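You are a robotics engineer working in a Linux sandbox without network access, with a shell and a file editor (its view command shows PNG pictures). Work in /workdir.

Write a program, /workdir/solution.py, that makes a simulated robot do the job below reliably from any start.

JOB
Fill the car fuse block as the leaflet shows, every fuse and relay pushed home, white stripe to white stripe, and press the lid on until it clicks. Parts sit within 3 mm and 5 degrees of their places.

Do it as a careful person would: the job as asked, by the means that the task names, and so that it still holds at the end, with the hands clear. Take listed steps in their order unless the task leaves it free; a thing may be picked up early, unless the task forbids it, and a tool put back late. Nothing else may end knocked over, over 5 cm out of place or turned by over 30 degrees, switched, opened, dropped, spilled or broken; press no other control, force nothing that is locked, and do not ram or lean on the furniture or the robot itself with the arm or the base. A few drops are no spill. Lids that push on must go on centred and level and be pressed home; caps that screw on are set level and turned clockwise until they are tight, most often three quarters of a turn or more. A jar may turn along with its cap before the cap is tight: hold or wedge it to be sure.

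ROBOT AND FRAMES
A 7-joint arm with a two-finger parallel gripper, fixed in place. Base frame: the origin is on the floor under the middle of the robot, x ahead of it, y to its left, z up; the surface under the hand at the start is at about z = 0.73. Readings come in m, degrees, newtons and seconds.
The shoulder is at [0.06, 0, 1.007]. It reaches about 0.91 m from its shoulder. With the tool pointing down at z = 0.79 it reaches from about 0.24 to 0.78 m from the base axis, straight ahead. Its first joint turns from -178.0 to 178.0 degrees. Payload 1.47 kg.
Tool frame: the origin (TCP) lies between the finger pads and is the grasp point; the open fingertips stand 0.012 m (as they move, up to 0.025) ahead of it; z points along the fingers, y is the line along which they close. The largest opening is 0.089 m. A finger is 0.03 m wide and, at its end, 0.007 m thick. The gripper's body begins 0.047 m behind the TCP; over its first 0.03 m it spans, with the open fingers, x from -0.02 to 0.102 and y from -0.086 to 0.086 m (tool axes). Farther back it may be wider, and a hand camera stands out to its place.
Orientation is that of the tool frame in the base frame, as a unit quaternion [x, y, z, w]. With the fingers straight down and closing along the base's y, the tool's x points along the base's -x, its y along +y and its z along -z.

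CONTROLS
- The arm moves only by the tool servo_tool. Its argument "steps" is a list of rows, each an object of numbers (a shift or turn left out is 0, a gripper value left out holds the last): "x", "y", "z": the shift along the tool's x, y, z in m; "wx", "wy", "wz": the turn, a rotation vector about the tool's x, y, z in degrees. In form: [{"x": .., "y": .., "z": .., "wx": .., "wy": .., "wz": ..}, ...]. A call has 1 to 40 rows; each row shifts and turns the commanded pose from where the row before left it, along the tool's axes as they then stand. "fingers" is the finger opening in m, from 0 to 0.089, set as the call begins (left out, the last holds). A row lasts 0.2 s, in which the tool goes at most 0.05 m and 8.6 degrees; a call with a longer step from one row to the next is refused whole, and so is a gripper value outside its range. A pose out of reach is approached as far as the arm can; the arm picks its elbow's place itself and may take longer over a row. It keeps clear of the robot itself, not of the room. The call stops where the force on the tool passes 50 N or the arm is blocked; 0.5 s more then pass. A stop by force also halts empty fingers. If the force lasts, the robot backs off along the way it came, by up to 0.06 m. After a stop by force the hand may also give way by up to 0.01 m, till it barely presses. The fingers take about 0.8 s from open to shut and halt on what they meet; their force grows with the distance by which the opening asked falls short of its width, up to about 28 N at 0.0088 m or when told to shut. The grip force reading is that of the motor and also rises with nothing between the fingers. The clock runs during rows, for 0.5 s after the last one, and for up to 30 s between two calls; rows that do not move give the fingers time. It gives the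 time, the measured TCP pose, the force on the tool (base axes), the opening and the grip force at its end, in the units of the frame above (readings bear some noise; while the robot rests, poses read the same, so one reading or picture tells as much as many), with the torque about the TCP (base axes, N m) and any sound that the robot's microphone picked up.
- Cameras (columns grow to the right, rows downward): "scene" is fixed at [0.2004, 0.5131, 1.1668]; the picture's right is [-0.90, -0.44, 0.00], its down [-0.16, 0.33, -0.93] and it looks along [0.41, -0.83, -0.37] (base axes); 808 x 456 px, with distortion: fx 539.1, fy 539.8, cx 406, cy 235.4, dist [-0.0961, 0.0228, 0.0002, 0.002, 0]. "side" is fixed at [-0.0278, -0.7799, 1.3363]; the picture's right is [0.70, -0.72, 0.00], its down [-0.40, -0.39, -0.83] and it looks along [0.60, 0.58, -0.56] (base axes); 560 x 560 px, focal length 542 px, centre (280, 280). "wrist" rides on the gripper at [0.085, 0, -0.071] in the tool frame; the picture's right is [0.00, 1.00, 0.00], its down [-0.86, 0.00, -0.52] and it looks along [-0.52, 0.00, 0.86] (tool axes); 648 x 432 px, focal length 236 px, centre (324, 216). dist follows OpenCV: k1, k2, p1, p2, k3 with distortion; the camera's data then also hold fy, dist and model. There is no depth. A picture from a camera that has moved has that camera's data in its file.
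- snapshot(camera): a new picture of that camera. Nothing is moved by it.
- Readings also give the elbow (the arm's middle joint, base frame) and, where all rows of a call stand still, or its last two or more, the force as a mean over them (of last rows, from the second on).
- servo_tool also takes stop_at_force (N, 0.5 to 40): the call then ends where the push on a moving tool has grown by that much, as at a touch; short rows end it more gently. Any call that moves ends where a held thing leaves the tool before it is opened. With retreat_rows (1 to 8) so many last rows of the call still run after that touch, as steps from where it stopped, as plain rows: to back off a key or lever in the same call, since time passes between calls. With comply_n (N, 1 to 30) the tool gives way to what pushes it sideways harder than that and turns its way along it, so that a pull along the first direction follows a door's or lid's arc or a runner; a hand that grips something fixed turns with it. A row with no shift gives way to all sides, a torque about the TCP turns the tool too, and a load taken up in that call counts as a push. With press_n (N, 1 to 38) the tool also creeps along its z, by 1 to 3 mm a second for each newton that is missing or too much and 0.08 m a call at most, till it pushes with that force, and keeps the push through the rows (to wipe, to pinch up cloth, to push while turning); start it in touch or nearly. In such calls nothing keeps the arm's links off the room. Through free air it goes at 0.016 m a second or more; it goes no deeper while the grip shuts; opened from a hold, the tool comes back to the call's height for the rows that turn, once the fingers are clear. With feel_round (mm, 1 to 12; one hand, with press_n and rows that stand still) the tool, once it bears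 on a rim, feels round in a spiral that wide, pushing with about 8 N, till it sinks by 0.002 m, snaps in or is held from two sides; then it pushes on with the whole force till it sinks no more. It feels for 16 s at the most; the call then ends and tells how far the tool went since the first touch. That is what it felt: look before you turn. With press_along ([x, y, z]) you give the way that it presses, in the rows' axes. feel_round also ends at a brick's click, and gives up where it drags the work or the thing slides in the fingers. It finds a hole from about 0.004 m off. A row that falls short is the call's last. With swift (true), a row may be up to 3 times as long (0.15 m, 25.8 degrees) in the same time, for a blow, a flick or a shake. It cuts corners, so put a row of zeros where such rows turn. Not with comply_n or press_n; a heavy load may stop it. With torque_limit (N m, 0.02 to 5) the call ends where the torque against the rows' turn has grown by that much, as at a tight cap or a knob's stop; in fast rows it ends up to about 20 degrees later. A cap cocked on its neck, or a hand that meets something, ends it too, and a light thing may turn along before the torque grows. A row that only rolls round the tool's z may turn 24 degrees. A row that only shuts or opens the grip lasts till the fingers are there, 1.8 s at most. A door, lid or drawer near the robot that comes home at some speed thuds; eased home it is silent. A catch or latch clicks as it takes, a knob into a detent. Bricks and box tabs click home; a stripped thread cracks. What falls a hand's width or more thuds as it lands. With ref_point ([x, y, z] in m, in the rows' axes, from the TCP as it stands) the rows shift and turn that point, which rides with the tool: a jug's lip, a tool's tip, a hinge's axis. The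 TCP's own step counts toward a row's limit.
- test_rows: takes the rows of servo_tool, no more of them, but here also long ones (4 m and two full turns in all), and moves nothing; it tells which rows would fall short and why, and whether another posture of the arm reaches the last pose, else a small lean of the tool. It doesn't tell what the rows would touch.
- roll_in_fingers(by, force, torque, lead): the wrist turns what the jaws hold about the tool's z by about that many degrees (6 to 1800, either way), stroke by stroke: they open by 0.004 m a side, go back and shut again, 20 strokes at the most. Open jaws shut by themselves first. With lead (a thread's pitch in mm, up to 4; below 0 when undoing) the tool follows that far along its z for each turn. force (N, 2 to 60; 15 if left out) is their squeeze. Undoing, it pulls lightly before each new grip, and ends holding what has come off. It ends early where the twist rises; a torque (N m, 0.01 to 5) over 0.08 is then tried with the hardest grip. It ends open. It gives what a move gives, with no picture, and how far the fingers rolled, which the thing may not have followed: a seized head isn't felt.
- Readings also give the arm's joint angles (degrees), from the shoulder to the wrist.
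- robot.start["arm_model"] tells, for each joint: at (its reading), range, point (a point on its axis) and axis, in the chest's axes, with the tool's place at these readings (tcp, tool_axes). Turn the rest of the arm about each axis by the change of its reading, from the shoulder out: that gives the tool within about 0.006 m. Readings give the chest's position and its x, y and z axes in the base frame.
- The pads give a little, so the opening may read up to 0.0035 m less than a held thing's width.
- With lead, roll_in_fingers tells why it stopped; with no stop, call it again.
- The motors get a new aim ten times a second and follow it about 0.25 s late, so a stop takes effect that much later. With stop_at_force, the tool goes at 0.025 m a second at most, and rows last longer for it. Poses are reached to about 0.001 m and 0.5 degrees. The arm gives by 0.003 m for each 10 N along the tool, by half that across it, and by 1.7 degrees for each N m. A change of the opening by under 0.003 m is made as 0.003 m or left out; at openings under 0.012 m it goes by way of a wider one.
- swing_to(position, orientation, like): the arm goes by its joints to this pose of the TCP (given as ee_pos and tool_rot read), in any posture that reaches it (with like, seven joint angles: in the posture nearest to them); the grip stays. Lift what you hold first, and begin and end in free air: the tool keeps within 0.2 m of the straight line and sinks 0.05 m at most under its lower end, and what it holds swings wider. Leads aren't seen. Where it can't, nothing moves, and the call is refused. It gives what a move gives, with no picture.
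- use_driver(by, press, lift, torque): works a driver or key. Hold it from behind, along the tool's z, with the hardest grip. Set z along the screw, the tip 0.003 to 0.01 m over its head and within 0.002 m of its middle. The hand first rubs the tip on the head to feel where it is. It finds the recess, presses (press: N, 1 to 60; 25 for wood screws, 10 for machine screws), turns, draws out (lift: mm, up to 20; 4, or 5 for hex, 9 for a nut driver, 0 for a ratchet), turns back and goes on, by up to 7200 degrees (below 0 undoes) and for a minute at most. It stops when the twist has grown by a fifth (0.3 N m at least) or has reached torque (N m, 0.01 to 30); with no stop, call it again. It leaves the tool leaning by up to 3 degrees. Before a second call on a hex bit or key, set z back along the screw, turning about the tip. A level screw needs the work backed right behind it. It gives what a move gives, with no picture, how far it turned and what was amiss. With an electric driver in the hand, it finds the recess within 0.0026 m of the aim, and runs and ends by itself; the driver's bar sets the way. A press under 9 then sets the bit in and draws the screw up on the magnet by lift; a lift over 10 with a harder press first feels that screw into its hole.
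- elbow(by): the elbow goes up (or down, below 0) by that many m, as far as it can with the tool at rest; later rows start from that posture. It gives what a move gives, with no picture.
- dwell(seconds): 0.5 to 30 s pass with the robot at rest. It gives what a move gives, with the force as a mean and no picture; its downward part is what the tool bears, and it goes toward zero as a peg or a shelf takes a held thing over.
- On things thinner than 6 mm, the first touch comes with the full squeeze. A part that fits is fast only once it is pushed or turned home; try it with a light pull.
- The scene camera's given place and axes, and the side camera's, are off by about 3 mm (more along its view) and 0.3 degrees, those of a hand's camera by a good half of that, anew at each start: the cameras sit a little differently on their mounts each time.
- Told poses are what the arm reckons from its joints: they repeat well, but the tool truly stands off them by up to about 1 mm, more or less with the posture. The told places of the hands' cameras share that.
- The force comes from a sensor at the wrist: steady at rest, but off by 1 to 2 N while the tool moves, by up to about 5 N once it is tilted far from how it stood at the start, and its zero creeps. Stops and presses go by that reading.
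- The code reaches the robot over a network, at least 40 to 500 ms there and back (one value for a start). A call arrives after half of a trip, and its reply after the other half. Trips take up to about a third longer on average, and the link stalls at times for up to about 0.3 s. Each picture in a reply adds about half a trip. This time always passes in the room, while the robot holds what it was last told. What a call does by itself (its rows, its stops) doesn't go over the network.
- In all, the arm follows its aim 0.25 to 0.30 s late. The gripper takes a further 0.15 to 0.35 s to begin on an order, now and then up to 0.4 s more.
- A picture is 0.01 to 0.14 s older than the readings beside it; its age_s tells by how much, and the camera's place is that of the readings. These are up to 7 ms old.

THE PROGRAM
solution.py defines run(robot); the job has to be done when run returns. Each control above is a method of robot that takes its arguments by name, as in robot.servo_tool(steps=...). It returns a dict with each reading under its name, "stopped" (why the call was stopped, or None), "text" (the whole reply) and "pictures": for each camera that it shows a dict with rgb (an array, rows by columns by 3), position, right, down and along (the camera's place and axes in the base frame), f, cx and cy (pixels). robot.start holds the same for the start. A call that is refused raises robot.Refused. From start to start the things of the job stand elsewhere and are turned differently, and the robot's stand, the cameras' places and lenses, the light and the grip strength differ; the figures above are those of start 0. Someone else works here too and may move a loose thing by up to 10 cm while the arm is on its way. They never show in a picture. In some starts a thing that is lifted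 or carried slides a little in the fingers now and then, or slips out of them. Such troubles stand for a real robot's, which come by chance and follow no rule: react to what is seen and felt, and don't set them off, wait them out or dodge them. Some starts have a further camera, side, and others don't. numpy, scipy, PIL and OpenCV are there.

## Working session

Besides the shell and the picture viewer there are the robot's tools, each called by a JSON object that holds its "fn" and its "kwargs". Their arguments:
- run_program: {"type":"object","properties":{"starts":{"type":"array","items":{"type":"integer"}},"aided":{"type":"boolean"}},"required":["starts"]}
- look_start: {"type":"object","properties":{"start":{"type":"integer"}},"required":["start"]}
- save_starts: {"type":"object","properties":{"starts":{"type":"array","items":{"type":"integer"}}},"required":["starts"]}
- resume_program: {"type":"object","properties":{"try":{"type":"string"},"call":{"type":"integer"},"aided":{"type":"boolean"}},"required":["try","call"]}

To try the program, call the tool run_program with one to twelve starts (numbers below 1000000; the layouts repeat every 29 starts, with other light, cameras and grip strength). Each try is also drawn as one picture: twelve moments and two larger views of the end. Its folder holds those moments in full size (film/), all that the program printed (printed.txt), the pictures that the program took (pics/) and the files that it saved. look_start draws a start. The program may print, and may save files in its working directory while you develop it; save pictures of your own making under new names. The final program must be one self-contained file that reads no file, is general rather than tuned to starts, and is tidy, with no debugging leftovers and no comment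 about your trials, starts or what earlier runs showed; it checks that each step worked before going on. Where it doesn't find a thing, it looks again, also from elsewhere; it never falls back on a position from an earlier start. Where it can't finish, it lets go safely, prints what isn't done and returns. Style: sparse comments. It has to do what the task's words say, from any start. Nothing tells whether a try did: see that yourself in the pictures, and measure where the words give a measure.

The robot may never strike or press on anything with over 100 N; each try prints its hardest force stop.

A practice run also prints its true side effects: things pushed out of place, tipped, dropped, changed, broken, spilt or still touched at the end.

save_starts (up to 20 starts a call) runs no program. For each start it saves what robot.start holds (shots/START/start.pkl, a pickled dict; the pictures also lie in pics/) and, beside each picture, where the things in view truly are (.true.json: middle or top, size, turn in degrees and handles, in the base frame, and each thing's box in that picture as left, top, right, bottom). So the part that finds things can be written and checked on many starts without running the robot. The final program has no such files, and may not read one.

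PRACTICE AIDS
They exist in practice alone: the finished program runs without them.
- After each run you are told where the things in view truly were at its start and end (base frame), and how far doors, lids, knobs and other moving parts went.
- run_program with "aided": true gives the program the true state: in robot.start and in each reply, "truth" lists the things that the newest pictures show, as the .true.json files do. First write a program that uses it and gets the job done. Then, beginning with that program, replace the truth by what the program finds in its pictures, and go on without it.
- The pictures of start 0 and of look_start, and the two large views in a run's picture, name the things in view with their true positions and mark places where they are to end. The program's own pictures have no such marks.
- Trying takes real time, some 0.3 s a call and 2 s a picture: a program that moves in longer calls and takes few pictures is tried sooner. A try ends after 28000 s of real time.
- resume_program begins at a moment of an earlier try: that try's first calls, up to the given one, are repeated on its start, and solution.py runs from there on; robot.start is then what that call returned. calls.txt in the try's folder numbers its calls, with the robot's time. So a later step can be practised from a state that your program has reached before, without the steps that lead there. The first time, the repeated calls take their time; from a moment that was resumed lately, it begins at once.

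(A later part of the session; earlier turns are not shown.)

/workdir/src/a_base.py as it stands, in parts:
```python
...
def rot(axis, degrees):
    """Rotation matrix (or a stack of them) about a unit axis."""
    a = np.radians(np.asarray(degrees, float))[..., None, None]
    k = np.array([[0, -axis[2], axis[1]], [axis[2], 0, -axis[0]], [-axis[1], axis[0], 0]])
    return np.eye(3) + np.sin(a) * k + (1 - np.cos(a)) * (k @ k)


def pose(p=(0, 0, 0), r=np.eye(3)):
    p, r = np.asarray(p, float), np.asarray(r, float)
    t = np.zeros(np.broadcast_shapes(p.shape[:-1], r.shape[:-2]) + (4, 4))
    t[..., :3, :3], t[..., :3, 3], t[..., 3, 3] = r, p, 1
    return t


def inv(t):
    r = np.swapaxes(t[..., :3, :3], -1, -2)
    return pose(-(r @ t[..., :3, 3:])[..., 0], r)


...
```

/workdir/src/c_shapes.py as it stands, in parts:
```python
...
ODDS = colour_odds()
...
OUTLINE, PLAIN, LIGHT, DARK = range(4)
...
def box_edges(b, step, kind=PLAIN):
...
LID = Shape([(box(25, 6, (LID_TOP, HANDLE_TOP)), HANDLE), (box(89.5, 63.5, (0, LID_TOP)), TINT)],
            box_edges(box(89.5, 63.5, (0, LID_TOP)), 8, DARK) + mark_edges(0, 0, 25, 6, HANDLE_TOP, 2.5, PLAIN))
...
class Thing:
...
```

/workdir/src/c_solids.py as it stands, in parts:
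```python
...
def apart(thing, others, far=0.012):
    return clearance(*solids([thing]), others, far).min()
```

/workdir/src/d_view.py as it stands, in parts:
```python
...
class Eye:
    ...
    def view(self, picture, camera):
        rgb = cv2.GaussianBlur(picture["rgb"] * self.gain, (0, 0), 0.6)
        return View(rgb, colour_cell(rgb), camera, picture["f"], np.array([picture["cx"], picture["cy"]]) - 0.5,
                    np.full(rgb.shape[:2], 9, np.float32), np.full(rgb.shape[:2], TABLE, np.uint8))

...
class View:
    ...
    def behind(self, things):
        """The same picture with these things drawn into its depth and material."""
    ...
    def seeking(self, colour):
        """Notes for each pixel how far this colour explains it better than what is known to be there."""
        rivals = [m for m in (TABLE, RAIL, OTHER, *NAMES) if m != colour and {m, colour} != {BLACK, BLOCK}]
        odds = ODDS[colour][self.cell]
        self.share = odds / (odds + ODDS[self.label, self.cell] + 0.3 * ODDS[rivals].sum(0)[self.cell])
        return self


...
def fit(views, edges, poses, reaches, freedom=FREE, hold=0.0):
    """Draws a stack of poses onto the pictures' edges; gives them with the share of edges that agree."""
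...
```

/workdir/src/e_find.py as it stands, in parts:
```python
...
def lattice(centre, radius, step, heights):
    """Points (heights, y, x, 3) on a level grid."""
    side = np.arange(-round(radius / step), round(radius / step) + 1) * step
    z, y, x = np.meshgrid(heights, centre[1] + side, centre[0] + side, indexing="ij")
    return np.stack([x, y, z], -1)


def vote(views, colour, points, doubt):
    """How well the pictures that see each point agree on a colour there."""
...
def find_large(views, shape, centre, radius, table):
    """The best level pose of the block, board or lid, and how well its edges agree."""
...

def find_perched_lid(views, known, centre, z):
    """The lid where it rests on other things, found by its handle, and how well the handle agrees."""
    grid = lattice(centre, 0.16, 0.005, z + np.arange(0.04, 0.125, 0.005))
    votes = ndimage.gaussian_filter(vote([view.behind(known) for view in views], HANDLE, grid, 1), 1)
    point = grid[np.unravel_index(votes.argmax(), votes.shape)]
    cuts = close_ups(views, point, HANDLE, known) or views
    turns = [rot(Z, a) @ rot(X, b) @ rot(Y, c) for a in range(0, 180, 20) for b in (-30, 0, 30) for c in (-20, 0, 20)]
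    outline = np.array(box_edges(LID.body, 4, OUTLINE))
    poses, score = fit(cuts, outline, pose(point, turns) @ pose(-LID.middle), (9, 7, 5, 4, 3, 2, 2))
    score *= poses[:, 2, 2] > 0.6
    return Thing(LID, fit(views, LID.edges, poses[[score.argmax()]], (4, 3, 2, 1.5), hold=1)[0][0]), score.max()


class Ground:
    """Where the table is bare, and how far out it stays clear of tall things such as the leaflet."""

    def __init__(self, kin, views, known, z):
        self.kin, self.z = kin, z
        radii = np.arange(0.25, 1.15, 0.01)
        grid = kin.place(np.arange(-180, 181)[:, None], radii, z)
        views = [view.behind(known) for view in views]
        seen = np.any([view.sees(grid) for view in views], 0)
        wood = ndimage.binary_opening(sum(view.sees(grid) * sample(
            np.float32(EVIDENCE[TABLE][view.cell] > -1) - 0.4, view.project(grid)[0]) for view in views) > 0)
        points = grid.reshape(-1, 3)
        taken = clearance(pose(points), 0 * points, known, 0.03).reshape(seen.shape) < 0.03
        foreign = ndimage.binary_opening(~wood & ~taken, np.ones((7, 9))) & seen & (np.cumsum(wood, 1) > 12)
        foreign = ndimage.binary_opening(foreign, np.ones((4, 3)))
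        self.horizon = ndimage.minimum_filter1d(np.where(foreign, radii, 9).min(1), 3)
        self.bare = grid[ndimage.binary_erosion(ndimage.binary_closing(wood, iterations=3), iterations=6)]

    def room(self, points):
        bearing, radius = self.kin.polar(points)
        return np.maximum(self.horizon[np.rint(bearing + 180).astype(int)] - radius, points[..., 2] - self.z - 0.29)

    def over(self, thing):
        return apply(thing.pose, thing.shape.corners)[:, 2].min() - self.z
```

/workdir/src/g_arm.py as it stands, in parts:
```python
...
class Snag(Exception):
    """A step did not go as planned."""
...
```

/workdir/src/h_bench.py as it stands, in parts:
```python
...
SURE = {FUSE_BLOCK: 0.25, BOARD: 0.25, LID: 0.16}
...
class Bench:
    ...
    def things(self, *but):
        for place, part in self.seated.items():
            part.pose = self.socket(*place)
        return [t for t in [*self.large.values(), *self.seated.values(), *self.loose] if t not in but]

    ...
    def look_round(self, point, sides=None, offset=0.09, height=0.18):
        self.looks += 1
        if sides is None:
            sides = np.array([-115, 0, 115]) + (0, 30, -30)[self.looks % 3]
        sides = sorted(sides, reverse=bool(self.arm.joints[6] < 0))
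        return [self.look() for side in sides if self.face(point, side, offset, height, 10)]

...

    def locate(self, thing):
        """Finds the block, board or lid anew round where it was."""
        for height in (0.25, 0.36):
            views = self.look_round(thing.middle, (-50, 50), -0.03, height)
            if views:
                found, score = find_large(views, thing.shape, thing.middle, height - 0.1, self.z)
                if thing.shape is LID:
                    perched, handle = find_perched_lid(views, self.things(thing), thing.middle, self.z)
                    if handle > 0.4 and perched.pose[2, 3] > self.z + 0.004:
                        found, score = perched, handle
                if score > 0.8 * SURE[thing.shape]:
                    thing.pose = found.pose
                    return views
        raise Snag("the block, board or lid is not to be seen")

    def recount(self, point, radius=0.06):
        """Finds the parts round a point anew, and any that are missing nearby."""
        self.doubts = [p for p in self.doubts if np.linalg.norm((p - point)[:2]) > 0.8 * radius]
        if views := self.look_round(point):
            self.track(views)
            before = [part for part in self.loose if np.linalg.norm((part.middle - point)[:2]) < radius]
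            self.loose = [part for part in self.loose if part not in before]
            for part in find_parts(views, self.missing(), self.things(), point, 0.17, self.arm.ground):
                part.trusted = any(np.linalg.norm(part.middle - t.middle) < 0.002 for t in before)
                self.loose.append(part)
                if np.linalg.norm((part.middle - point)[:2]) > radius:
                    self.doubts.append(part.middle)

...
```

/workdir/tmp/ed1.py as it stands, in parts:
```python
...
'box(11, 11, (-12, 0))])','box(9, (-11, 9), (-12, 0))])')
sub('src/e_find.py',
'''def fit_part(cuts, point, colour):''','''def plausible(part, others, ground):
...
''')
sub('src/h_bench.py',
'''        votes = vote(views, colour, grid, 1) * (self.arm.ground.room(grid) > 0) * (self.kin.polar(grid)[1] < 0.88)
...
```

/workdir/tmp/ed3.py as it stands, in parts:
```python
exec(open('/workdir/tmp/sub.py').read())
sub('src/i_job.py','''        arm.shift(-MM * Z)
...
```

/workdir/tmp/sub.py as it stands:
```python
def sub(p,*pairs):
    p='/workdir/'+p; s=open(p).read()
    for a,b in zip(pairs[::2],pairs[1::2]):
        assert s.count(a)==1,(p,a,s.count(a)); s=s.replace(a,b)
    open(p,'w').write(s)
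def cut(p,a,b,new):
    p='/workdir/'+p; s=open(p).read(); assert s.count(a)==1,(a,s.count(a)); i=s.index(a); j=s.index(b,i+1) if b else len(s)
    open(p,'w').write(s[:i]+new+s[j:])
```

```bash
cd /workdir && cat src/b_kin.py src/c_solids.py src/f_plan.py
```

```text
# ---------------------------------------------------------------- kinematics

POST = np.array([-0.11, 0.17])  # the upright on the robot's own stand


class Kinematics:
    """Forward and closed-form inverse kinematics from the robot's own arm model."""

    def __init__(self, start):
        model = start["arm_model"]
        chest = pose(start["chest position"], np.array(start["chest axes"]).T)
        self.low, self.high = np.array(model["range"]).T
        self.axes = unit(np.array(model["axis"]) @ chest[:3, :3].T)
        self.points = apply(chest, model["point"])
        self.tool = chest @ pose(model["tcp"], np.array(model["tool_axes"]).T)
        back = self.links(-np.array(model["at"]))
        self.axes = np.array([t[:3, :3] @ a for t, a in zip(back, self.axes)])
        self.points = np.array([apply(t, p) for t, p in zip(back, self.points)])
        self.tool = back[-1] @ self.tool
        self.shoulder = self.points[1]

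    def joint(self, i, q):
        r = rot(self.axes[i], q)
        return pose(self.points[i] - r @ self.points[i], r)

    def links(self, q):
        return list(itertools.accumulate((self.joint(i, q[..., i]) for i in range(7)), np.matmul))

    def forward(self, q):
        return self.links(q)[-1] @ self.tool

    def two_turns(self, i, a, b, sign):
        """Angles of the crossed joints i and i + 1 that take the direction a to b."""
        u, v = self.axes[i], self.axes[i + 1]
        along_u, along_v = b @ u, a @ v
        rest = 1 - along_u ** 2 - along_v ** 2
        across = sign * np.sqrt(np.where(rest < -1e-4, np.nan, np.abs(rest)))
        mid = along_u[..., None] * u + along_v[..., None] * v + across[..., None] * np.cross(u, v)
        return turn_between(u, mid, b), turn_between(v, a, mid)

    def inverse(self, tools, last=np.arange(-170.0, 171, 5)):
        """Postures (tools, choices, 7) for angles of the last joint; NaN where there is none."""
        q7 = np.broadcast_to(last, (len(tools), np.shape(last)[-1]))[..., None, None]
        hand = (tools @ inv(self.tool))[:, None, None, None] @ self.joint(6, -q7)
        elbow, wrist, axis = self.points[3], self.points[5], self.axes[3]
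        seen = apply_all(inv(hand), self.shoulder[None])[..., 0, :] - wrist
        upper, fore = self.shoulder - elbow, wrist - elbow
        cos = (upper @ upper + fore @ fore - (seen ** 2).sum(-1)) / (2 * np.linalg.norm(upper) * np.linalg.norm(fore))
        q4 = (turn_between(axis, fore, upper) % 360) - np.degrees(np.arccos(np.where(np.abs(cos) > 1, np.nan, cos)))
        bent = rot(axis, -q4) @ upper - fore
        q5, q6 = self.two_turns(4, unit(seen), unit(bent), np.array([[1], [-1]]))
        r = hand[..., :3, :3] @ rot(self.axes[5], -q6) @ rot(self.axes[4], -q5) @ rot(axis, -q4)
        aim = r @ self.axes[2]
        q1, q2 = self.two_turns(0, np.broadcast_to(self.axes[2], aim.shape), aim, np.array([1, -1]))
        left = rot(self.axes[1], -q2) @ rot(self.axes[0], -q1) @ r
        q3 = turn_between(self.axes[2], self.axes[1], left @ self.axes[1])
        return np.stack(np.broadcast_arrays(q1, q2, q3, q4, q5, q6, q7), -1).reshape(len(tools), -1, 7)

    def leeway(self, q):
        """For each posture, the elbow's height over the shoulder and how near the arm comes to the post."""
        r = rot(self.axes[0], q[:, 0]) @ rot(self.axes[1], q[:, 1]) @ rot(self.axes[2], q[:, 2])
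        upper = r @ (self.points[3] - self.shoulder)
        fore = r @ rot(self.axes[3], q[:, 3]) @ (self.points[5] - self.points[3])
        arm = self.shoulder + np.array([0.75 * upper] + [upper + s * fore for s in np.linspace(0, 1, 7)])
        return upper[:, 2], np.linalg.norm(arm[..., :2] - POST, axis=-1).min(0)

    def strain(self, q):
        """How awkward each posture is: near a limit or the post, stretched, twisted or with a low elbow."""
        room = np.minimum(q - self.low, self.high - q).min(-1)
        elbow, post = self.leeway(q)
        return (np.exp(-room / 4) + 0.6 * np.exp((30 - q[:, 3]) / 6) + 0.1 * np.exp(-(q[:, 5] / 12) ** 2)
                + (q[:, 2] / 200) ** 2 + (q[:, 4] / 220) ** 4 + 0.3 * np.exp(-(elbow + 0.03) / 0.03)
                + np.exp((0.09 - post) / 0.01))

    def postures(self, tools, near=None):
        """The most comfortable posture for each pose and its cost, which is infinite out of reach."""
        choices = self.inverse(tools)
        valid = (np.minimum(choices - self.low, self.high - choices).min(-1) > 3) & (choices[..., 3] > 30)
        cost = np.full(valid.shape, np.inf)
        cost[valid] = self.strain(choices[valid])
        if near is not None:
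            cost[valid] += np.abs(choices[valid] - near).sum(-1) / 8000
        best = np.arange(len(tools)), cost.argmin(1)
        return choices[best], cost[best]

    def polar(self, points):
        d = points - self.shoulder
        return np.degrees(np.arctan2(d[..., 1], d[..., 0])), np.hypot(d[..., 0], d[..., 1])

    def place(self, bearing, radius, z):
        a = np.radians(bearing)
        x, y = self.shoulder[0] + radius * np.cos(a), self.shoulder[1] + radius * np.sin(a)
        return np.stack(np.broadcast_arrays(x, y, z), -1)


def solids(things):
    """Frames and half sizes of the boxes that these things are made of."""
    frames = [t.pose @ pose(t.shape.solids.mean(1)) for t in things] + [np.zeros((0, 4, 4))]
    halves = [np.diff(t.shape.solids, axis=1)[:, 0] / 2 for t in things] + [np.zeros((0, 3))]
    return np.concatenate(frames), np.concatenate(halves)


def clearance(frames, halves, things, far=0.012):
    """The gap, up to far and below zero in overlap, from each box to the things; by separating axes."""
    others, other_halves = solids(things)
    spans = [(np.abs(f[:, :3, :3]) @ h[..., None])[..., 0] for f, h in ((frames, halves), (others, other_halves))]
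    close = True
    for k in range(3):
        close = close & (np.abs(frames[:, None, k, 3] - others[:, k, 3]) < spans[0][:, None, k] + spans[1][:, k] + far)
    i, j = np.nonzero(close)
    between = inv(frames[i]) @ others[j]
    r, t, a, b = between[:, :3, :3], between[:, :3, 3], halves[i], other_halves[j]
    size, p, q = np.abs(r), [1, 2, 0], [2, 0, 1]
    crossed = (np.abs(t[:, q, None] * r[:, p] - t[:, p, None] * r[:, q]) - a[:, p, None] * size[:, q]
               - a[:, q, None] * size[:, p] - b[:, None, p] * size[..., q] - b[:, None, q] * size[..., p] - 1e-6)
    gaps = np.c_[np.abs(t) - a - (size * b[:, None]).sum(2),
                 np.abs((r * t[..., None]).sum(1)) - b - (size * a[..., None]).sum(1),
                 (crossed / np.sqrt((1 - r ** 2).clip(1e-9))).reshape(-1, 9)]
    least = np.full(len(frames), far)
    np.minimum.at(least, i, gaps.max(1))
    return least


def apart(thing, others, far=0.012):
    return clearance(*solids([thing]), others, far).min()


# ---------------------------------------------------------------- planning

FINGER = [(15, 0, 7.5, 0, 42), (9, 0, 14, 8, 42), (13, 3, 24, 38, 62)]
HAND = np.array([box((-22, 33), 55, (-47, -110)), box(13, 86, (-40, -100)), box((-57, 0), 35, (-85, -123)),
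                 box((30, 103), 24, (-66, -80)), box((30, 115), 24, (-80, -104)), box(42, 55, (-110, -165)),
                 box(48, 48, (-165, -330))])
GRIP = np.dtype([("hold", float, (4, 4)), ("width", float), ("opening", float), ("cost", float), ("turn", int)])
SKEWS = ([np.eye(3)] + [rot(axis, a) for axis in (X, Y) for a in (-6, 6)]
         + [rot(axis, a) for axis in (X, Z, unit(X + Z), unit(X - Z)) for a in (-24, -12, 12, 24)])


def make_grips(body, axis, turns, step):
    """Grips across one axis of a box, for these attitudes of the tool in the box's frame."""
    ticks = [[body[:, k].mean()] if k == axis else np.arange(body[0, k] + MM / 2, body[1, k], MM) for k in range(3)]
    plane = np.array(list(itertools.product(*ticks)))
    grips = [np.zeros(0, GRIP)]
    for turn in turns:
        p, side = plane @ turn, np.abs(turn[axis]) * (body[1, axis] - body[0, axis]) / 2
        x, z = (a.reshape(-1, 1) for a in np.meshgrid(p[:, 0].mean() + np.arange(-20, 21, 4) * MM,
                                                      np.arange(p[:, 2].max() + side[2] + 3 * MM, p[:, 2].min(), -step * MM)))
        held = (np.abs(p[:, 0] - x) + side[0] < 0.014) & (p[:, 2] + side[2] < z - MM)
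        enough = held.sum(1) >= 12
        x, z, held = x[enough, 0], z[enough, 0], held[enough]
        area = held.sum(1)
        centre = held @ p / area[:, None]
        each = np.zeros(len(area), GRIP)
        each["width"] = 2 * side[1]
        each["opening"] = 2 * (side[1] + np.abs(held * (p[:, 1] - centre[:, 1:2])).max(1)) + 0.006
        each["hold"] = pose(np.c_[x, centre[:, 1], z - fingertip(2 * side[1])] @ turn.T, turn)
        each["cost"] = 12 / area + 8 * np.linalg.norm(centre - p.mean(0), axis=1) + 5 * np.abs(x - centre[:, 0])
        each["turn"] = hash(turn.round(3).tobytes())
        grips.append(each)
    return np.concatenate(grips)


def attitudes(axis, step):
    """The tool's turns round a closing line along this axis."""
    y, z = np.eye(3)[axis], Y if axis == 2 else -Z
    first = np.c_[np.cross(y, z), y, z]
    return np.array([first @ rot(Z, flip) @ rot(Y, a) for flip in (0, 180) for a in range(0, 360, step)])


GRIPS = {shape: np.concatenate([make_grips(shape.body, axis, attitudes(axis, 10), step) for axis, step in enumerate(steps)])
         for shape, steps in ((FUSE, (1.2, 3)), (RELAY, (3, 3)), (LID, (3, 3)))}


def rough_grips(part, skews=SKEWS, steep=0.72):
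    """Grips that may sit askew or end to end: good enough to lay a part elsewhere."""
    body, blades = part.shape.solids
    whole = np.array([blades[0], np.r_[blades[1, :2], body[1, 2]]])
    grips = []
    for axis, skew in itertools.product(range(3), skews):
        turns = attitudes(axis, 15) @ skew
        tools = part.pose[:3, :3] @ turns
        turns = turns[(tools[:, 2, 2] < -steep) & (np.abs(tools[:, 2, 1]) < abs(part.pose[2, axis]) + 0.15)]
        grips.append(make_grips(whole if axis == 2 else body, axis, turns, 1.2 if part.shape is FUSE else 3))
        grips[-1]["cost"] += 2 * np.linalg.norm(rotvec(skew))
    return np.concatenate(grips)


def touches(kin, thing, point):
    """Ways to set the shut fingertips on a point of a thing, given as grips."""
    across = rot(Z, kin.polar(point)[0]) @ Y
    leans = np.repeat([0, 10, 20, 35, 50], 24)
    each = np.arange(len(leans))
    heading = turn_between(Z, X, thing.pose[:3, np.abs(thing.pose[2, :3]).argmin()])
    turns = rot(across, -leans) @ rot(Z, heading + 15 * each) @ DOWN
    tips = np.c_[-np.tanh(turns[:, 2, :2] * 30) * [0.015, 0.006], np.full(len(each), fingertip(0))]
    grips = np.zeros(len(each), GRIP)
    grips["hold"] = inv(thing.pose) @ pose(point, turns) @ pose(-tips)
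    grips["cost"], grips["turn"] = leans / 60, each
    return grips


def way_out(tools):
    """The steepest way up that keeps the pads in their planes."""
    return unit(Z - tools[..., 2:3, 1] * tools[..., :3, 1])


Move = namedtuple("Move", "cost part grip target kind")
NO_MOVE = Move(np.inf, None, None, None, None)


def cheapest(moves):
    return min(moves, key=lambda move: move.cost, default=NO_MOVE)


class Planner:
    """Chooses how to take a part and where to put it, by the risk of each way."""

    def __init__(self, kin, ground):
        self.kin, self.ground, self.reach, self.shunned = kin, ground, {}, []

    def reach_cost(self, at, middle, grips):
        turns, first, which = np.unique(grips["turn"], return_index=True, return_inverse=True)
        tools = pose(apply(at, middle), at[:3, :3] @ grips["hold"][first, :3, :3]) @ pose([0, 0, -0.02])
        keys = [np.rint(t[:3] * [30, 30, 30, 300]).astype(int).tobytes() for t in tools]
        if new := [i for i, key in enumerate(keys) if key not in self.reach]:
            low, high = (self.kin.postures(shifted(tools[new], lift * Z))[1] for lift in (0, 0.09))
            self.reach.update(zip((keys[i] for i in new), np.maximum(low, high)))
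        return np.array([self.reach[key] for key in keys])[which]

    def risk(self, part, grips, others, straddle=False):
        """The cost of having the hand at each grip of a part, among these other things."""
        cost = np.full(len(grips), np.inf)
        tools = part.pose @ grips["hold"]
        fingers = np.array(finger_boxes(0, FINGER))
        boxes = np.concatenate([fingers, HAND])
        halves, n = np.diff(boxes, axis=1)[:, 0] / 2, len(fingers)
        centres = np.tile(boxes.mean(1), (len(grips), 1, 1))
        centres[:, :n, 1] += np.sign(centres[:, :n, 1]) * grips["opening"][:, None] / 2
        centres[:, :n, 2] += (fingertip(grips["width"]) - fingertip(0))[:, None]
        up = tools[:, None, 2]
        low = (centres * up[..., :3] - halves * np.abs(up[..., :3])).sum(-1) + up[..., 3] - self.ground.z
        least, scale = np.repeat([[0.4, 1.2], [5, 4]], [n, len(HAND)], 0).T * MM
        keep = np.flatnonzero((low > least + 0.4 * MM).all(1) & (tools[:, 2, 2] < -0.3))
        if len(keep):
            cost[keep] = self.reach_cost(part.pose, part.shape.middle, grips[keep])
            keep = keep[np.isfinite(cost[keep])]
        if not len(keep):
            return cost
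        frames = tools[keep, None] @ pose(centres[keep])
        halves = np.tile(halves, (len(keep), 1))
        near = [t for t in others if np.linalg.norm(t.middle - part.middle) < (0.4 if t.colour == OTHER else 0.2)]
        free = low[keep] + MM
        for lift in (0, 0.015):
            lifted = shifted(frames, lift * way_out(frames)).reshape(-1, 4, 4)
            free = np.minimum(free, clearance(lifted, halves, near, 0.02).reshape(free.shape))
            if straddle:
                free = np.minimum(free, clearance(lifted, halves, [part], 0.02).reshape(free.shape) + MM)
        wall = self.ground.room(apply_all(tools[keep], np.vstack([corners(b) for b in boxes]))).min(1)
        clear = (free > least).all(1) & (wall > 0)
        cost[keep] += np.where(clear, np.exp(((least - free) / scale).max(1).clip(None, 0)), np.inf)
        for failed in self.shunned:
            if np.linalg.norm(apply(failed, 0.02 * Z) - part.middle) < 0.03:
                cost += 0.4 * np.exp(-((tools - failed)[:, :3, :3] ** 2).sum((1, 2)) / 2)
        return cost

    def best(self, part, grips, costs, targets, others, bound=np.inf):
        """The cheapest move to one of the targets, each of them (cost, pose, kind)."""
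        best = NO_MOVE._replace(cost=bound)
        for extra, target, kind in sorted(targets, key=lambda t: t[0]):
            lean = np.arccos(-(target[2, :3] @ grips["hold"][:, :3, 2].T).clip(-1, 1))
            total = costs + extra + (np.where(lean < 0.55, 2.5 * lean, np.inf) if kind == "seat" else 0.1 * lean)
            keep = np.flatnonzero(total < best.cost)
            if len(keep):
                total = total[keep] + self.risk(part.moved(target), grips[keep], others)
                best = cheapest([best, Move(total.min(), part, grips[keep[total.argmin()]], target, kind)])
        return best if best.part else NO_MOVE

    def spots(self, part, others, room):
        """A few bare places on the table, well within reach and clear of other things."""
        points = self.ground.bare[::3]
        bearing, radius = self.kin.polar(points)
        free = clearance(pose(points), np.tile([0, 0, 0.1], (len(points), 1)), others, room)
        cost = np.linalg.norm(points - part.middle, axis=1) + 30 * (room - free) + 60 * (radius - 0.56) ** 2
        cost += np.maximum(0, bearing + 35 - self.kin.polar(np.r_[POST, 0])[0]) / 20
        cost[free < room - 0.04] = np.inf
        for _ in range(2):
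            if np.isfinite(cost).any():
                spot = points[cost.argmin()]
                cost[np.linalg.norm(points - spot, axis=1) < 0.12] = np.inf
                yield spot, self.kin.polar(spot)[0]

    def seats(self, part, sockets):
        """A relay goes straight in only from upright, where its stripe shows from above; the lid only from level."""
        turns = (0,) if part.shape is RELAY else (0, 180)
        cost = np.inf if part.pose[2, 2] < {FUSE: -1, RELAY: 0.7, LID: 0.9999}[part.shape] else 0
        return [(cost, socket @ pose(r=rot(Z, a)), "seat") for socket in sockets for a in turns]

    def stands(self, part, board, seats, others):
        """Places where a part stands upright, so that it can be taken again from above."""
        if part.shape is RELAY:
            return [(1 + 0.1 * i, pose(spot + 0.012 * Z, rot(Z, bearing + a)), "stand")
                    for i, (spot, bearing) in enumerate(self.spots(part, others, 0.08)) for a in range(0, 360, 30)]
        grips = GRIPS[FUSE][GRIPS[FUSE]["hold"][:, 2, 2] < -0.9]
        grips = grips[grips["cost"] < 0.15]
        onward = (np.min([self.risk(part.moved(seat), grips, others) for _, seat, _ in seats], 0)
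                  + 2.5 * np.arccos(-grips["hold"][:, 2, 2].clip(-1, 1)))
        places = ([(1, x, y, 0, "slot") for x in SLOTS for y in RAILS]
                  + [(1.5, HOLE, y, a, "hole") for y in RAILS for a in (45, -45)])
        targets = []
        for cost, x, y, a, kind in places:
            there = part.moved(board.pose @ pose(np.array([x, y, BOARD_TOP]) * MM, rot(Z, a)))
            if apart(there, [t for t in others if t is not board]) > 0.004:
                cost += (self.risk(there, grips, others) + onward).min()
                targets += [(cost, there.pose @ pose(r=rot(Z, flip)), kind) for flip in (0, 180)]
        return targets

    def rests(self, part, others):
        """Places on the table where a part lies so that it is easy to take."""
        if part.shape is LID:
            return [(1 + 0.1 * i, pose(spot, rot(Z, bearing + a)), "rest")
                    for i, (spot, bearing) in enumerate(self.spots(part, others, 0.17)) for a in range(0, 360, 45)]
        lying = pose(r=rot(Y, -90)) @ pose(r=rot(Z, (90, -90) if part.shape is FUSE else (0, 90, 180, -90)))
        return [(2.5 + 0.1 * i + abs(a) / 300,
                 pose(spot + part.shape.body[1, 1] * Z, rot(Z, bearing + a)) @ side @ pose(-part.shape.middle), "rest")
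                for i, (spot, bearing) in enumerate(self.spots(part, others, 0.09))
                for a in (0, 45, -45, 90, -90, 135, -135, 180) for side in lying]

    def slides(self, part, board, others, turns, distances):
        """Places that a part can slide to, rated by how well it could be gripped there."""
        def free(thing):
            return apart(thing.moved(shifted(thing.pose, 0.002 * Z)), others)

        def effort(thing, grips):
            return np.min(grips["cost"] + self.risk(thing, grips, others), initial=3)

        lying = [*laid_flat(part, self.ground.z)[:2], part]
        plain = [(grips := rough_grips(t, SKEWS[:1], 0.85))[grips["cost"] < 0.7] for t in lying]
        tight, now = min(free(part), 0) - 0.4 * MM, effort(part, plain[-1])
        for heading, turn, far in itertools.product(range(0, 360, 15), turns, distances):
            slide = np.r_[far * rot(Z, heading) @ board.pose[:3, 0], 0, 0, np.radians(turn)]
            if all(free(part.moved(nudged(part.pose, s * slide))) > tight for s in (1, 0.5, 0.25, 0.75, 0.1)):
                ends = zip((t.moved(nudged(t.pose, slide)) for t in lying), plain)
                end, grips = next(pair for pair in ends if free(pair[0]) > tight)
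                if plausible(end, others, self.ground) and self.ground.room(end.middle) > 0.03:
                    then = effort(end, grips)
                    yield 3.3 + 6 * far + then + 2 * (then > now - 0.2), nudged(part.pose, slide), "drag"

    def drag(self, part, board, others):
        """The best way to slide a part under the fingertips to where it can be gripped."""
        up = np.abs(part.pose[2, :3]).argmax()
        top = part.middle + part.pose[:3, up] * np.sign(part.pose[2, up]) * np.ptp(part.shape.body[:, up]) / 2
        grips = np.concatenate([touches(self.kin, part, top + side * part.pose[:3, k])
                                for k in range(3) if k != up for side in (0.003, -0.003)])
        costs = grips["cost"] + self.risk(part, grips, others)
        grips, costs = grips[np.isfinite(costs)], costs[np.isfinite(costs)]
        askew = wrap(4 * turn_between(Z, part.pose[:3, (up + 1) % 3], board.pose[:3, 0])) / 4
        move = self.best(part, grips, costs, self.slides(part, board, others, (0, askew), (0.015, 0.03, 0.05)), others)
        if move.cost > 5 and len(grips):
            bolder = self.slides(part, board, others, (0, -60, 60), (0.025, 0.06, 0.11))
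            move = cheapest([move, self.best(part, grips, costs, bolder, others)])
        return move

    def plan(self, part, seats, board, others):
        """The next move for a part on its way to one of these seats; with none, a move out of the way."""
        seats, grips, lid = self.seats(part, seats), GRIPS[part.shape], part.shape is LID
        for _, seat, _ in seats:
            if alike(part.pose, shifted(seat, np.clip((part.pose - seat)[2, 3], 0, 0.009) * Z), 0.0025, 8):
                return Move(0, part, None, seat, "push")
        costs = grips["cost"] + self.risk(part, grips, others, straddle=lid)
        grips, costs = grips[np.isfinite(costs)], costs[np.isfinite(costs)]
        move = self.best(part, grips, costs, seats, others)
        if move.cost > 1.2 and len(grips) and seats and not lid:
            stands = self.stands(part, board, seats, others)
            move = cheapest([move, self.best(part, grips, costs, stands, others, move.cost)])
        if move.cost > (1 if lid else 2.6):
            rests = self.rests(part, others)
            move = cheapest([move, self.best(part, grips, costs, rests, others, move.cost)])
            if move.cost > 3.2 and not lid:
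                grips = rough_grips(part)
                costs = grips["cost"] + self.risk(part, grips, others, straddle=True)
                move = cheapest([move, self.best(part, grips, costs, rests, others, move.cost)])
        if move.cost > 4.2 and not lid:
            move = cheapest([move, self.drag(part, board, others)])
        loose = [t for t in others if t.colour != OTHER]
        covered = min(apart(part.moved(shifted(part.pose, lift * Z)), loose) for lift in (0.005, 0.012)) < -0.002
        return move._replace(cost=move.cost + 1.5 * covered)

    def choose(self, bench):
        """The best move for a part that is due, or else for one that is in its way."""
        board, moves = bench.large[BOARD], {}
        for part in sorted(filter(bench.seats, [*bench.loose, bench.large[LID]]), key=lambda t: -t.pose[2, 2]):
            moves[part] = self.plan(part, bench.seats(part), board, bench.things(part))
            if moves[part].cost < 2:
                break
        best = cheapest(moves.values())
        for part in moves if best.cost > 3.4 else ():
            near = {t: d for t in bench.loose if t not in moves and (d := np.linalg.norm(t.middle - part.middle)) < 0.07}
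            if near and self.plan(part, bench.seats(part), board, bench.things(part, *near)).cost < best.cost - 0.4:
                aside = [self.plan(t, [], board, bench.things(t)) for t in near]
                aside = [move._replace(cost=move.cost + 40 * near[move.part]) for move in aside if move.cost < best.cost]
                if aside:
                    return cheapest(aside)
        return best

    def place(self, part, grip, seats, board, others):
        """The best place for a part that is already in the fingers."""
        targets = self.seats(part, seats)
        if targets and part.shape is not LID:
            targets += self.stands(part, board, targets, others)
        return self.best(part, np.array([grip]), np.zeros(1), targets + self.rests(part, others), others)
```

```bash
cd /workdir && cat exp/dev.py; cat tmp/load.py; cat tmp/sub.py; cat tmp/S tmp/G tmp/L; cat mk.sh; cut -c1-200 exp/e8.py | head -50; cat exp/e9.py | head -30
```

```text
# DEV ONLY
import pickle,sys,time,os
np.set_printoptions(precision=1,suppress=True,linewidth=200)
LOG=open('log.txt','w'); PICS=[]; TRUTH=[]
def log(*a): print(*a,file=LOG,flush=True)
def tilt(t): return np.degrees(np.arccos(np.clip(t[2,2],-1,1)))
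def yaw(t): return np.degrees(np.arctan2(t[1,0],t[0,0]))
def bboxc(th):
    c=th.shape.corners; return apply(th.pose,(c.min(0)+c.max(0))/2)
def name(t): return {FUSE_BLOCK:'block',BOARD:'board',LID:'lid'}.get(t.shape) or NAMES[t.colour]
Thing.__repr__=lambda t:f"<{name(t)} {bboxc(t)*1000} t{tilt(t.pose):.0f} y{yaw(t.pose):.0f}>"
LIMIT=[2800,15]; SNAGS=[]
class Halt(BaseException): pass
class Spy:
    def __init__(s,r): s.r=r; s.start=r.start; s.Refused=r.Refused; s.w=.0888
    def __getattr__(s,n):
        def call(**k):
            f=sys._getframe(1); st=[]
            while f and len(st)<4:
                if f.f_code.co_name not in('move','swing_joints','picture','<listcomp>','shift','traced'): st.append(f.f_code.co_name)
                f=f.f_back
            st='<'.join(st[:2])
            try: r=getattr(s.r,n)(**k)
            except s.r.Refused as e: log('   REFUSED',n,st,e); raise
            if n=='snapshot':
                p=dict(r['pictures'][k['camera']]); p['rgb']=None; p['w']=s.w; p['truth']=r.get('truth'); PICS.append(p); log('   pic',len(PICS),st); TRUTH[:]=r.get('truth') or []
            elif n=='test_rows':
                if 'short' in r['text']: log('   test',len(k['steps']),re.sub(r'\(1 is at the shoulder\)|would fall short: [^(]*','',r['text'])[:80])
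            else:
                if r['time_s']>LIMIT[0] or len(SNAGS)>LIMIT[1]: raise Halt()
                s.w=r['grip_width']; o={a:(round(b,4) if isinstance(b,float) else b) for a,b in k.items() if a not in('steps','position','orientation','like','press_along')}
                log('  ',r['time_s'],st,o or '',np.array(r['ee_pos'])*1000,'F',np.array(r.get('mean force',r['wrist_force'])),'w %.1f'%(s.w*1000),(r['stopped'] or '')[:60],np.array(r['joint angles']).astype(int) if st.startswith(('swing','travel')) else '',*[l for l in r['text'].split('\n') if l.startswith(('heard','the tool went'))])
            return r
        return call
def truth(word,near=None):
    return [(t['name'],t['centre'],t['yaw'],t['tilt'],t['foot_top_z']) for t in TRUTH if word in t['name'] and (near is None or np.linalg.norm(np.array(t['centre'])[:2]-near[:2])<.06)]
def lean(T): return int(round(np.degrees(np.arccos(np.clip(-T[2,2],-1,1)))*(1 if T[2,0]>-.01 else -1)))
def d6(T): return f"{T[:3,3]*1000}{np.degrees(rotvec(T[:3,:3]))}"
def mv(m): return f'push {m.part}' if m.kind=='push' else f"{m.kind} {m.cost:.2f} {m.part} lean {lean(m.part.pose@m.grip['hold'])},{lean(m.target@m.grip['hold'])} w{m.grip['width']*1000:.0f} g{m.grip['cost']:.2f} -> {m.target[:3,3]*1000}" if m.part else 'NO MOVE'
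def hook(cls,n,pre=None,post=None):
    f=getattr(cls,n)
    def traced(*a,**k):
        x=pre(*a) if pre else None
        r=f(*a,**k)
        if post: post(r,x,*a)
        return r
    setattr(cls,n,traced)
def _snag(s,m): Exception.__init__(s,m); m.startswith('no move br') or log('SNAG',m) or SNAGS.append(m)
Snag.__init__=_snag
hook(Job,'perform',lambda s,m,*a:log('MOVE',mv(m)))
hook(Planner,'place',None,lambda r,x,*a:log('REPLACE',mv(r)))
hook(Job,'lower',None,lambda r,x,*a:log('   short %.1f'%(r*1000)))
def _g(r,x,s):
    if s.arm.load: log(' held',s.arm.load.moved(s.tool_of(r)@s.arm.load.pose),truth(name(s.arm.load),s.arm.aim[:3,3]))
hook(Bench,'look',None,_g)
hook(Bench,'recount',lambda s,*a:list(s.loose),lambda r,x,s,*a:log('RECOUNT',a[0]*1000,'old',[t for t in x if t not in s.loose],'new',[t for t in s.loose if t not in x],'missing',[NAMES[c] for c in s.missing()]))
hook(Bench,'locate',lambda s,t:t.pose,lambda r,x,s,t:log('LOCATE',t,d6(inv(x)@t.pose)))
hook(Bench,'survey',None,lambda r,x,s:log('SURVEY',s.z,s.things(),s.missing()))
hook(Bench,'sight',None,lambda r,x,s,v,p:r is None and log(' unsighted',p,'pic',len(PICS)))
hook(Bench,'track',lambda s,v:{t:t.pose for t in s.large.values()},lambda r,x,s,v:[log(' tracked',t,d6(inv(p)@t.pose)) for t,p in x.items() if gap(p,t.pose)[0]>.0018])
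_run=run
def run(robot):
    try: _run(Spy(robot)); print(dict(Counter(SNAGS)))
    except Halt: print('HALTED',dict(Counter(SNAGS)))
    finally: pickle.dump(PICS,open('pics.pkl','wb'))
import glob,pickle,sys,time
sys.path.insert(0,'/workdir/tmp')
for _f in sorted(glob.glob('/workdir/src/*.py')): exec(compile(open(_f).read(),_f,'exec'))
np.set_printoptions(precision=2,suppress=True,linewidth=220)
SETS=sorted(int(f.split('/s')[-1][:-4]) for f in glob.glob('/workdir/data/s*.pkl'))
def data(s): return pickle.load(open(f'/workdir/data/s{s}.pkl','rb'))
def load(s):
    o=data(s); eye=Eye([o['start']['pictures']['wrist'],o['high0'],o['high1']])
    return o,eye,{n:eye.develop(o[n],WIDE) for n in o if n!='start'}
def wires(v,things,k=3,gamma=1,col=(255,255,0)):
    out=cv2.resize(np.clip(255*(np.clip(v.rgb[...,::-1],0,255)/255)**gamma,0,255).astype(np.uint8),None,fx=k,fy=k,interpolation=cv2.INTER_CUBIC)
    for th in things:
      for b,m in th.shape.pieces:
        t=th.pose; c=v.project(apply(t,corners(b)))[0]; eye=apply(inv(t),v.camera[:3,3]); C=corners(b)
        for i in range(8):
            for ax,j in enumerate((4,2,1)):
                if i&j: continue
                vis=any((eye[a]>b[1,a] and C[i,a]==b[1,a]) or (eye[a]<b[0,a] and C[i,a]==b[0,a]) for a in range(3) if a!=ax)
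                if vis: cv2.line(out,tuple(np.rint((c[i]+.5)*k-.5).astype(int)),tuple(np.rint((c[i|j]+.5)*k-.5).astype(int)),(0,0,255) if m==WHITE else (255,0,255) if m==METAL else col,1)
    return out
def tile(I,n,size=None,name='tmp/m.png'):
    if size: I=[cv2.resize(i,None,fx=min(size[0]/i.shape[1],size[1]/i.shape[0]),fy=min(size[0]/i.shape[1],size[1]/i.shape[0]),interpolation=cv2.INTER_AREA) for i in I]
    h=max(i.shape[0] for i in I); w=max(i.shape[1] for i in I)
    out=np.zeros((h*-(-len(I)//n),w*n,3),np.uint8)
    for j,i in enumerate(I): out[j//n*h:j//n*h+i.shape[0],j%n*w:j%n*w+i.shape[1]]=i
    cv2.imwrite('/workdir/'+name,out)
def truths(o):
    L=[]
    for n in o:
        for t in (o[n]['truth'] or []):
            if not any(u['name']==t['name'] and np.linalg.norm(np.subtract(u['centre'],t['centre']))<.008 for u in L): L.append(t)
    return L
def bboxc(th):
    c=th.shape.corners; return apply(th.pose,(c.min(0)+c.max(0))/2)
def tilt(t): return np.degrees(np.arccos(np.clip(t[2,2],-1,1)))
def yaw(t): return np.degrees(np.arctan2(t[1,0],t[0,0]))
def scene(s):
    big,parts,kd,hor,bare=pickle.load(open('/workdir/tmp/scenes.pkl','rb'))[s]; kin=Kinematics.__new__(Kinematics); kin.__dict__=kd
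    g=Ground.__new__(Ground); g.kin,g.z,g.horizon,g.bare=kin,.73,hor,bare
    return kin,g,[Thing(sh,t) for sh,t in zip((FUSE_BLOCK,BOARD,LID),big)],[Thing(shape_of(c),p,c) for c,p in parts]
class Run:
    """pictures of a dev run; pic(n) 1-based as in log"""
    def __init__(s,name):
        s.dir='/workdir/'+('data/' if name[0]>'9' else 'runs/')+name; s.P=pickle.load(open(s.dir+'/pics.pkl','rb'))
        s.files=sorted((f for f in glob.glob(s.dir+'/pics/*_wrist.png') if not f.endswith('/000_wrist.png')),key=lambda f:int(f.split('/')[-1].split('_')[0]))
        s.eye=Eye([s.pic(i) for i in (1,2,3)])
    def pic(s,n): return dict(s.P[n-1],rgb=cv2.imread(s.files[n-1])[...,::-1].copy())
    def view(s,n): return s.eye.develop(s.pic(n),s.P[n-1]['w'])
    def tool(s,n): return told_camera(s.P[n-1])@inv(TOLD_MOUNT)
def sub(p,*pairs):
    p='/workdir/'+p; s=open(p).read()
    for a,b in zip(pairs[::2],pairs[1::2]):
        assert s.count(a)==1,(p,a,s.count(a)); s=s.replace(a,b)
    open(p,'w').write(s)
def cut(p,a,b,new):
    p='/workdir/'+p; s=open(p).read(); assert s.count(a)==1,(a,s.count(a)); i=s.index(a); j=s.index(b,i+1) if b else len(s)
    open(p,'w').write(s[:i]+new+s[j:])
#!/bin/bash
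# S runprefix : per-run summary
cd /workdir/runs; for d in $1*; do echo "$d: moves $(grep -o '^MOVE [a-z]*' $d/log.txt | cut -c6- | sort | uniq -c | tr -s ' \n' ' ') feel $(grep -c feel_round $d/log.txt) swings $(grep -c 'swing<travel' $d/log.txt) recounts $(grep -c ^RECOUNT $d/log.txt) locates $(grep -c ^LOCATE $d/log.txt)"; grep -n "SNAG\|passed its limit" $d/log.txt | sed 's/  */ /g; s/SNAG //' | cut -c1-${2:-70} | tr '\n' ';'; echo; done
#!/bin/bash
# G run [pattern] [width]
grep -nE "${2:-MOVE|SNAG|REPLACE}" /workdir/runs/$1/log.txt | sed "s/  */ /g; s/stopped in row 2: it sank and bears again, or is held from t the tool went since the first touch/SANK/; s/'press_n'/p/; s/'feel_round'/fr/; s/'stop_at_force'/sf/; s/: the force on the tool.*much a\?//; s/ cube relay//; s/ maxi fuse//; s/\[ /[/g" | cut -c1-${3:-130}
#!/bin/bash
# L run from to [width]
sed -n "$2,$3p" /workdir/runs/$1/log.txt | sed -e "s/'stop_at_force'/sf/; s/: the force on the tool.*much a\?//; s/  */ /g; s/ cube relay//; s/ maxi fuse//; s/'fingers'/f/" | cut -c1-${4:-200}
#!/bin/bash
cd /workdir; cat src/*.py "$@" > solution.py; python3 -c "import ast;ast.parse(open('solution.py').read())"; wc -l solution.py


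OFFSET=(.0,.075)
def survey(b):
    arm=b.arm; T=arm.tool
    g=arm.ground=Ground.__new__(Ground); g.kin,g.z,g.horizon,g.bare=arm.kin,.73,np.array([9.0, 9.0, 9.0, 9.0, 9.0, 9.0, 9.0, 9.0, 9.0, 9.0, 9.0, 9.0, 9.0, 9.0, 9.0, 9.0, 9.0, 9.0, 9.0, 9.0, 9.0, 9.0, 
    b.large={FUSE_BLOCK:Thing(FUSE_BLOCK,pose([.576,.209,.73],rot(Z,-128))),BOARD:Thing(BOARD,pose([.497,.427,.73],rot(Z,-44.96342749823322)))}
    b.seated={(r,c):Thing(shape_of(k),np.eye(4),k) for r,(_,ks) in enumerate(LEAFLET) for c,k in enumerate(ks)}
    arm.shift(b.large[FUSE_BLOCK].pose[:3,:2]@OFFSET-.008*Z,still=2); arm.fingers(.089); arm.shift(.06*Z)
    b.eye=Eye(b.overview(20)+b.overview(0)+b.overview(10))
    b.mislay(Thing(LID,shifted(arm.aim,-.1*Z)))
    b.doubts=[]
Bench.survey=survey
_fp=find_perched_lid
def find_perched_lid(*a):
    r=_fp(*a); log('PERCHED',r,truth('lid')); return r
LIMIT[:]=[1500,3]

def run(robot):
    job=Job(Spy(robot)); arm=job.arm; b=job.bench
    T0=arm.tool; survey(b); P=job.planner=Planner(arm.kin,arm.ground); B=b.large[FUSE_BLOCK]
    def true_lid():
        t=truth('lid')[0]; c=np.array(t[1]); best=None
        lid=Thing(LID,pose(c,rot(Z,t[2]))@pose([0,0,-.028]))
        d=unit(np.r_[c[:2]-B.pose[:2,3],0]); k=np.abs(d@B.pose[:3,:2]).argmax(); d=B.pose[:3,k]*np.sign(d@B.pose[:3,k])
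        return lid.moved(turned(c,np.cross(Z,d),t[3])@lid.pose)
    for off,ya in (((.09,0),0),((0,-.06),10),((.012,.015),0),((.02,-.025),25),(None,0)):
        b.picture(); c=np.array(truth('lid')[0][1]); print(len(PICS),truth('lid'))
        b.look_round(c+[.02,-.02,0],(-50,50),-.03,.25)
        b.look_round(c+[.02,-.02,0],(-115,0,115),.12,.24)
        if off is None: break
        lid=b.large[LID]=true_lid(); G=GRIPS[LID]; cost=G['cost']+P.risk(lid,G,b.things(lid),True); g=G[cost.argmin()]; print(cost.min())
        tool=lid.pose@g['hold']; arm.travel(tool); job.lower(tool,fingers=.03); arm.fingers(0); print(arm.width)
        arm.shift(.07*Z); tgt=B.pose@pose([*off,.072],rot(Z,ya+180*(lid.pose[:3,0]@B.pose[:3,0]<0)))@g['hold']
        arm.move((shifted(tgt,.04*Z),.02),(tgt,.02),still=2); arm.fingers(.089); arm.shift(.08*Z)
        pickle.dump(PICS,open('pics.pkl','wb'))
    pickle.dump(PICS,open('pics.pkl','wb'))
```

```bash
cd /workdir && cat > tmp/p1.py <<'EOF'
exec(open('/workdir/tmp/sub.py').read())
cut('src/e_find.py','def find_perched_lid','class Ground','''def find_perched_lid(views, known, centre, z):
    """The lid where it rests on other things, found by its handle, and how well its edges agree."""
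    drawn, about = [view.behind(known).seeking(HANDLE) for view in views], pose(LID.middle)
    grid = lattice(centre, 0.14, 0.005, z + np.arange(0.04, 0.135, 0.005))
    votes = ndimage.gaussian_filter(vote(drawn, HANDLE, grid, 1), 1)
    turns = [rot(Z, a) @ rot(X, b) @ rot(Y, c) for a in range(0, 180, 20) for b in (-30, 0, 30) for c in (-20, 0, 20)]
    poses = pose(grid[np.unravel_index(votes.argmax(), votes.shape)], turns) @ inv(about)
    poses, score = fit(drawn, np.array(box_edges(LID.body, 4, OUTLINE)), poses, (9, 7, 5, 4, 3, 2, 2))
    jogs = pose(r=[rot(X, a) @ rot(Y, b) for a in range(-12, 13, 6) for b in (-4, 0, 4)])
    poses = poses[np.argmax(score * (poses[:, 2, 2] > 0.6))] @ about @ jogs @ inv(about)
    poses, score = fit(views, LID.edges, poses, (6, 4, 3, 2, 1.5))
    return Thing(LID, poses[score.argmax()]), score.max()


''')
sub('src/d_view.py','''        odds = ODDS[colour][self.cell]
''','''        rivals += [TINT] * 3 * (colour == HANDLE)
        odds = ODDS[colour][self.cell]
''')
cut('src/h_bench.py','    def locate','    def recount','''    def locate(self, thing):
        """Finds the block, board or lid anew round where it was."""
        others = self.things(thing)
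        for height in (0.25, 0.36):
            if views := self.look_round(thing.middle, (-50, 50), -0.03, height):
                found, score = find_large(views, thing.shape, thing.middle, height - 0.1, self.z)
                sure = score > 0.8 * SURE[thing.shape]
                if thing.shape is LID and not (sure and apart(found, others) > -0.008):
                    ring = self.look_round(thing.middle, None, 0.12, 0.24)
                    found, score = find_perched_lid(ring or views, others, thing.middle, self.z)
                    sure = score > 0.35
                if sure:
                    thing.pose = found.pose
                    return views
        raise Snag("the block, board or lid is not to be seen")

''')
EOF
python3 tmp/p1.py && ./mk.sh exp/dev.py exp/e8.py; ls runs | tail -12
```

```text
1877 solution.py
032_start13
032_start14
032_start15
032_start16
032_start17
032_start18
032_start5
033_start12
033_start14
033_start2
033_start5
034_start4
```

{"fn": "resume_program", "kwargs": {"try": "029_start4", "call": 654, "aided": true}}

```text
start 4: the program ran to its end; ended at 1288 s after 80 calls; force stops 0; side effects: none; picture: runs/035_start4/film.png
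truly, at the start (base frame, m): car fuse block middle [0.576, 0.209, 0.75], turned -128.0 degrees; green maxi fuse middle [0.506, 0.603, 0.734], turned -73.0 degrees; red maxi fuse middle [0.572, 0.366, 0.739], turned -37.0 degrees; yellow maxi fuse middle [0.51, 0.34, 0.743], turned 24.0 degrees; orange maxi fuse middle [0.664, 0.449, 0.734], turned -52.0 degrees; yellow maxi fuse middle [0.482, 0.282, 0.739], turned -129.0 degrees; orange maxi fuse middle [0.579, 0.544, 0.734], turned -59.0 degrees; blue maxi fuse middle [0.427, 0.334, 0.738], turned -23.0 degrees; green maxi fuse middle [0.629, 0.396, 0.734], turned -158.0 degrees; grey cube relay middle [0.39, 0.501, 0.744], turned -81.0 degrees; black cube relay middle [0.462, 0.554, 0.744], turned 143.0 degrees; black cube relay middle [0.336, 0.434, 0.744], turned 96.0 degrees; purple cube relay middle [0.495, 0.433, 0.753], turned 165.0 degrees; fuse block lid middle [0.77, 0.069, 0.758], turned -88.0 degrees
truly, at the end (base frame, m): car fuse block middle [0.576, 0.209, 0.75], turned -128.0 degrees; green maxi fuse middle [0.61, 0.262, 0.775], turned -128.0 degrees; red maxi fuse middle [0.584, 0.229, 0.775], turned -128.0 degrees; yellow maxi fuse middle [0.584, 0.282, 0.775], turned -128.0 degrees; orange maxi fuse middle [0.558, 0.249, 0.775], turned 52.0 degrees; yellow maxi fuse middle [0.559, 0.196, 0.775], turned 52.0 degrees; orange maxi fuse middle [0.533, 0.162, 0.775], turned 52.0 degrees; blue maxi fuse middle [0.532, 0.216, 0.775], turned 52.0 degrees; green maxi fuse middle [0.507, 0.183, 0.775], turned -128.0 degrees; grey cube relay middle [0.643, 0.237, 0.777], turned 52.0 degrees; black cube relay middle [0.617, 0.204, 0.777], turned 52.0 degrees; black cube relay middle [0.591, 0.171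, 0.777], turned 52.0 degrees; purple cube relay middle [0.565, 0.137, 0.777], turned 52.0 degrees; fuse block lid middle [0.576, 0.209, 0.79], turned 52.0 degrees; fuse and relay board middle [0.497, 0.427, 0.742], turned -45.0 degrees
{}
```

```bash
cd /workdir && tmp/G 035_start4 "MOVE|SNAG|PERCH|LOCATE|heard|held|tracked" 230
```

```text
20:PERCHED (<lid [646.7 160.3 787. ] t31 y51>, np.float64(0.48361813387480335)) [('fuse block lid', [0.648, 0.16, 0.787], -129.0, 32, [0.73, 0.844])]
21:LOCATE <lid [646.7 160.3 787. ] t31 y51> [78.2 67.1 33.1][30. 11. 39.8]
22:MOVE rest 2.67 <lid [646.7 160.3 787. ] t31 y51> lean -33,-10 w12 g0.07 -> [623. -89. 730.]
31: held <lid [623.6 -88.8 804.1] t0 y171> [('fuse block lid', [0.624, -0.089, 0.804], -9.0, 1, [0.775, 0.833])]
40:LOCATE <lid [623.3 -88.7 758. ] t0 y171> [-0.2 -0.4 0. ][0. 0. 0.1]
41:MOVE seat 0.13 <lid [623.3 -88.7 758. ] t0 y171> lean 0,0 w12 g0.05 -> [576. 209. 763.]
50: held <lid [576.5 209.3 852.3] t0 y-128> [('fuse block lid', [0.577, 0.209, 0.852], 52.0, 0, [0.824, 0.881])]
54: held <lid [576.7 209.5 806.2] t0 y-128> [('fuse block lid', [0.577, 0.209, 0.806], 52.0, 0, [0.777, 0.835])]
76: 1283.4 bear<push_home [575.7 209.3 842.6] F [-1.1 0.5 31.3] w 0.0 heard: snap
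```

```bash
cd /workdir && sed -i 's/^LIMIT=\[2800,15\]/LIMIT=[4000,22]/' exp/dev.py && ./mk.sh exp/dev.py
```

```text
1860 solution.py
```

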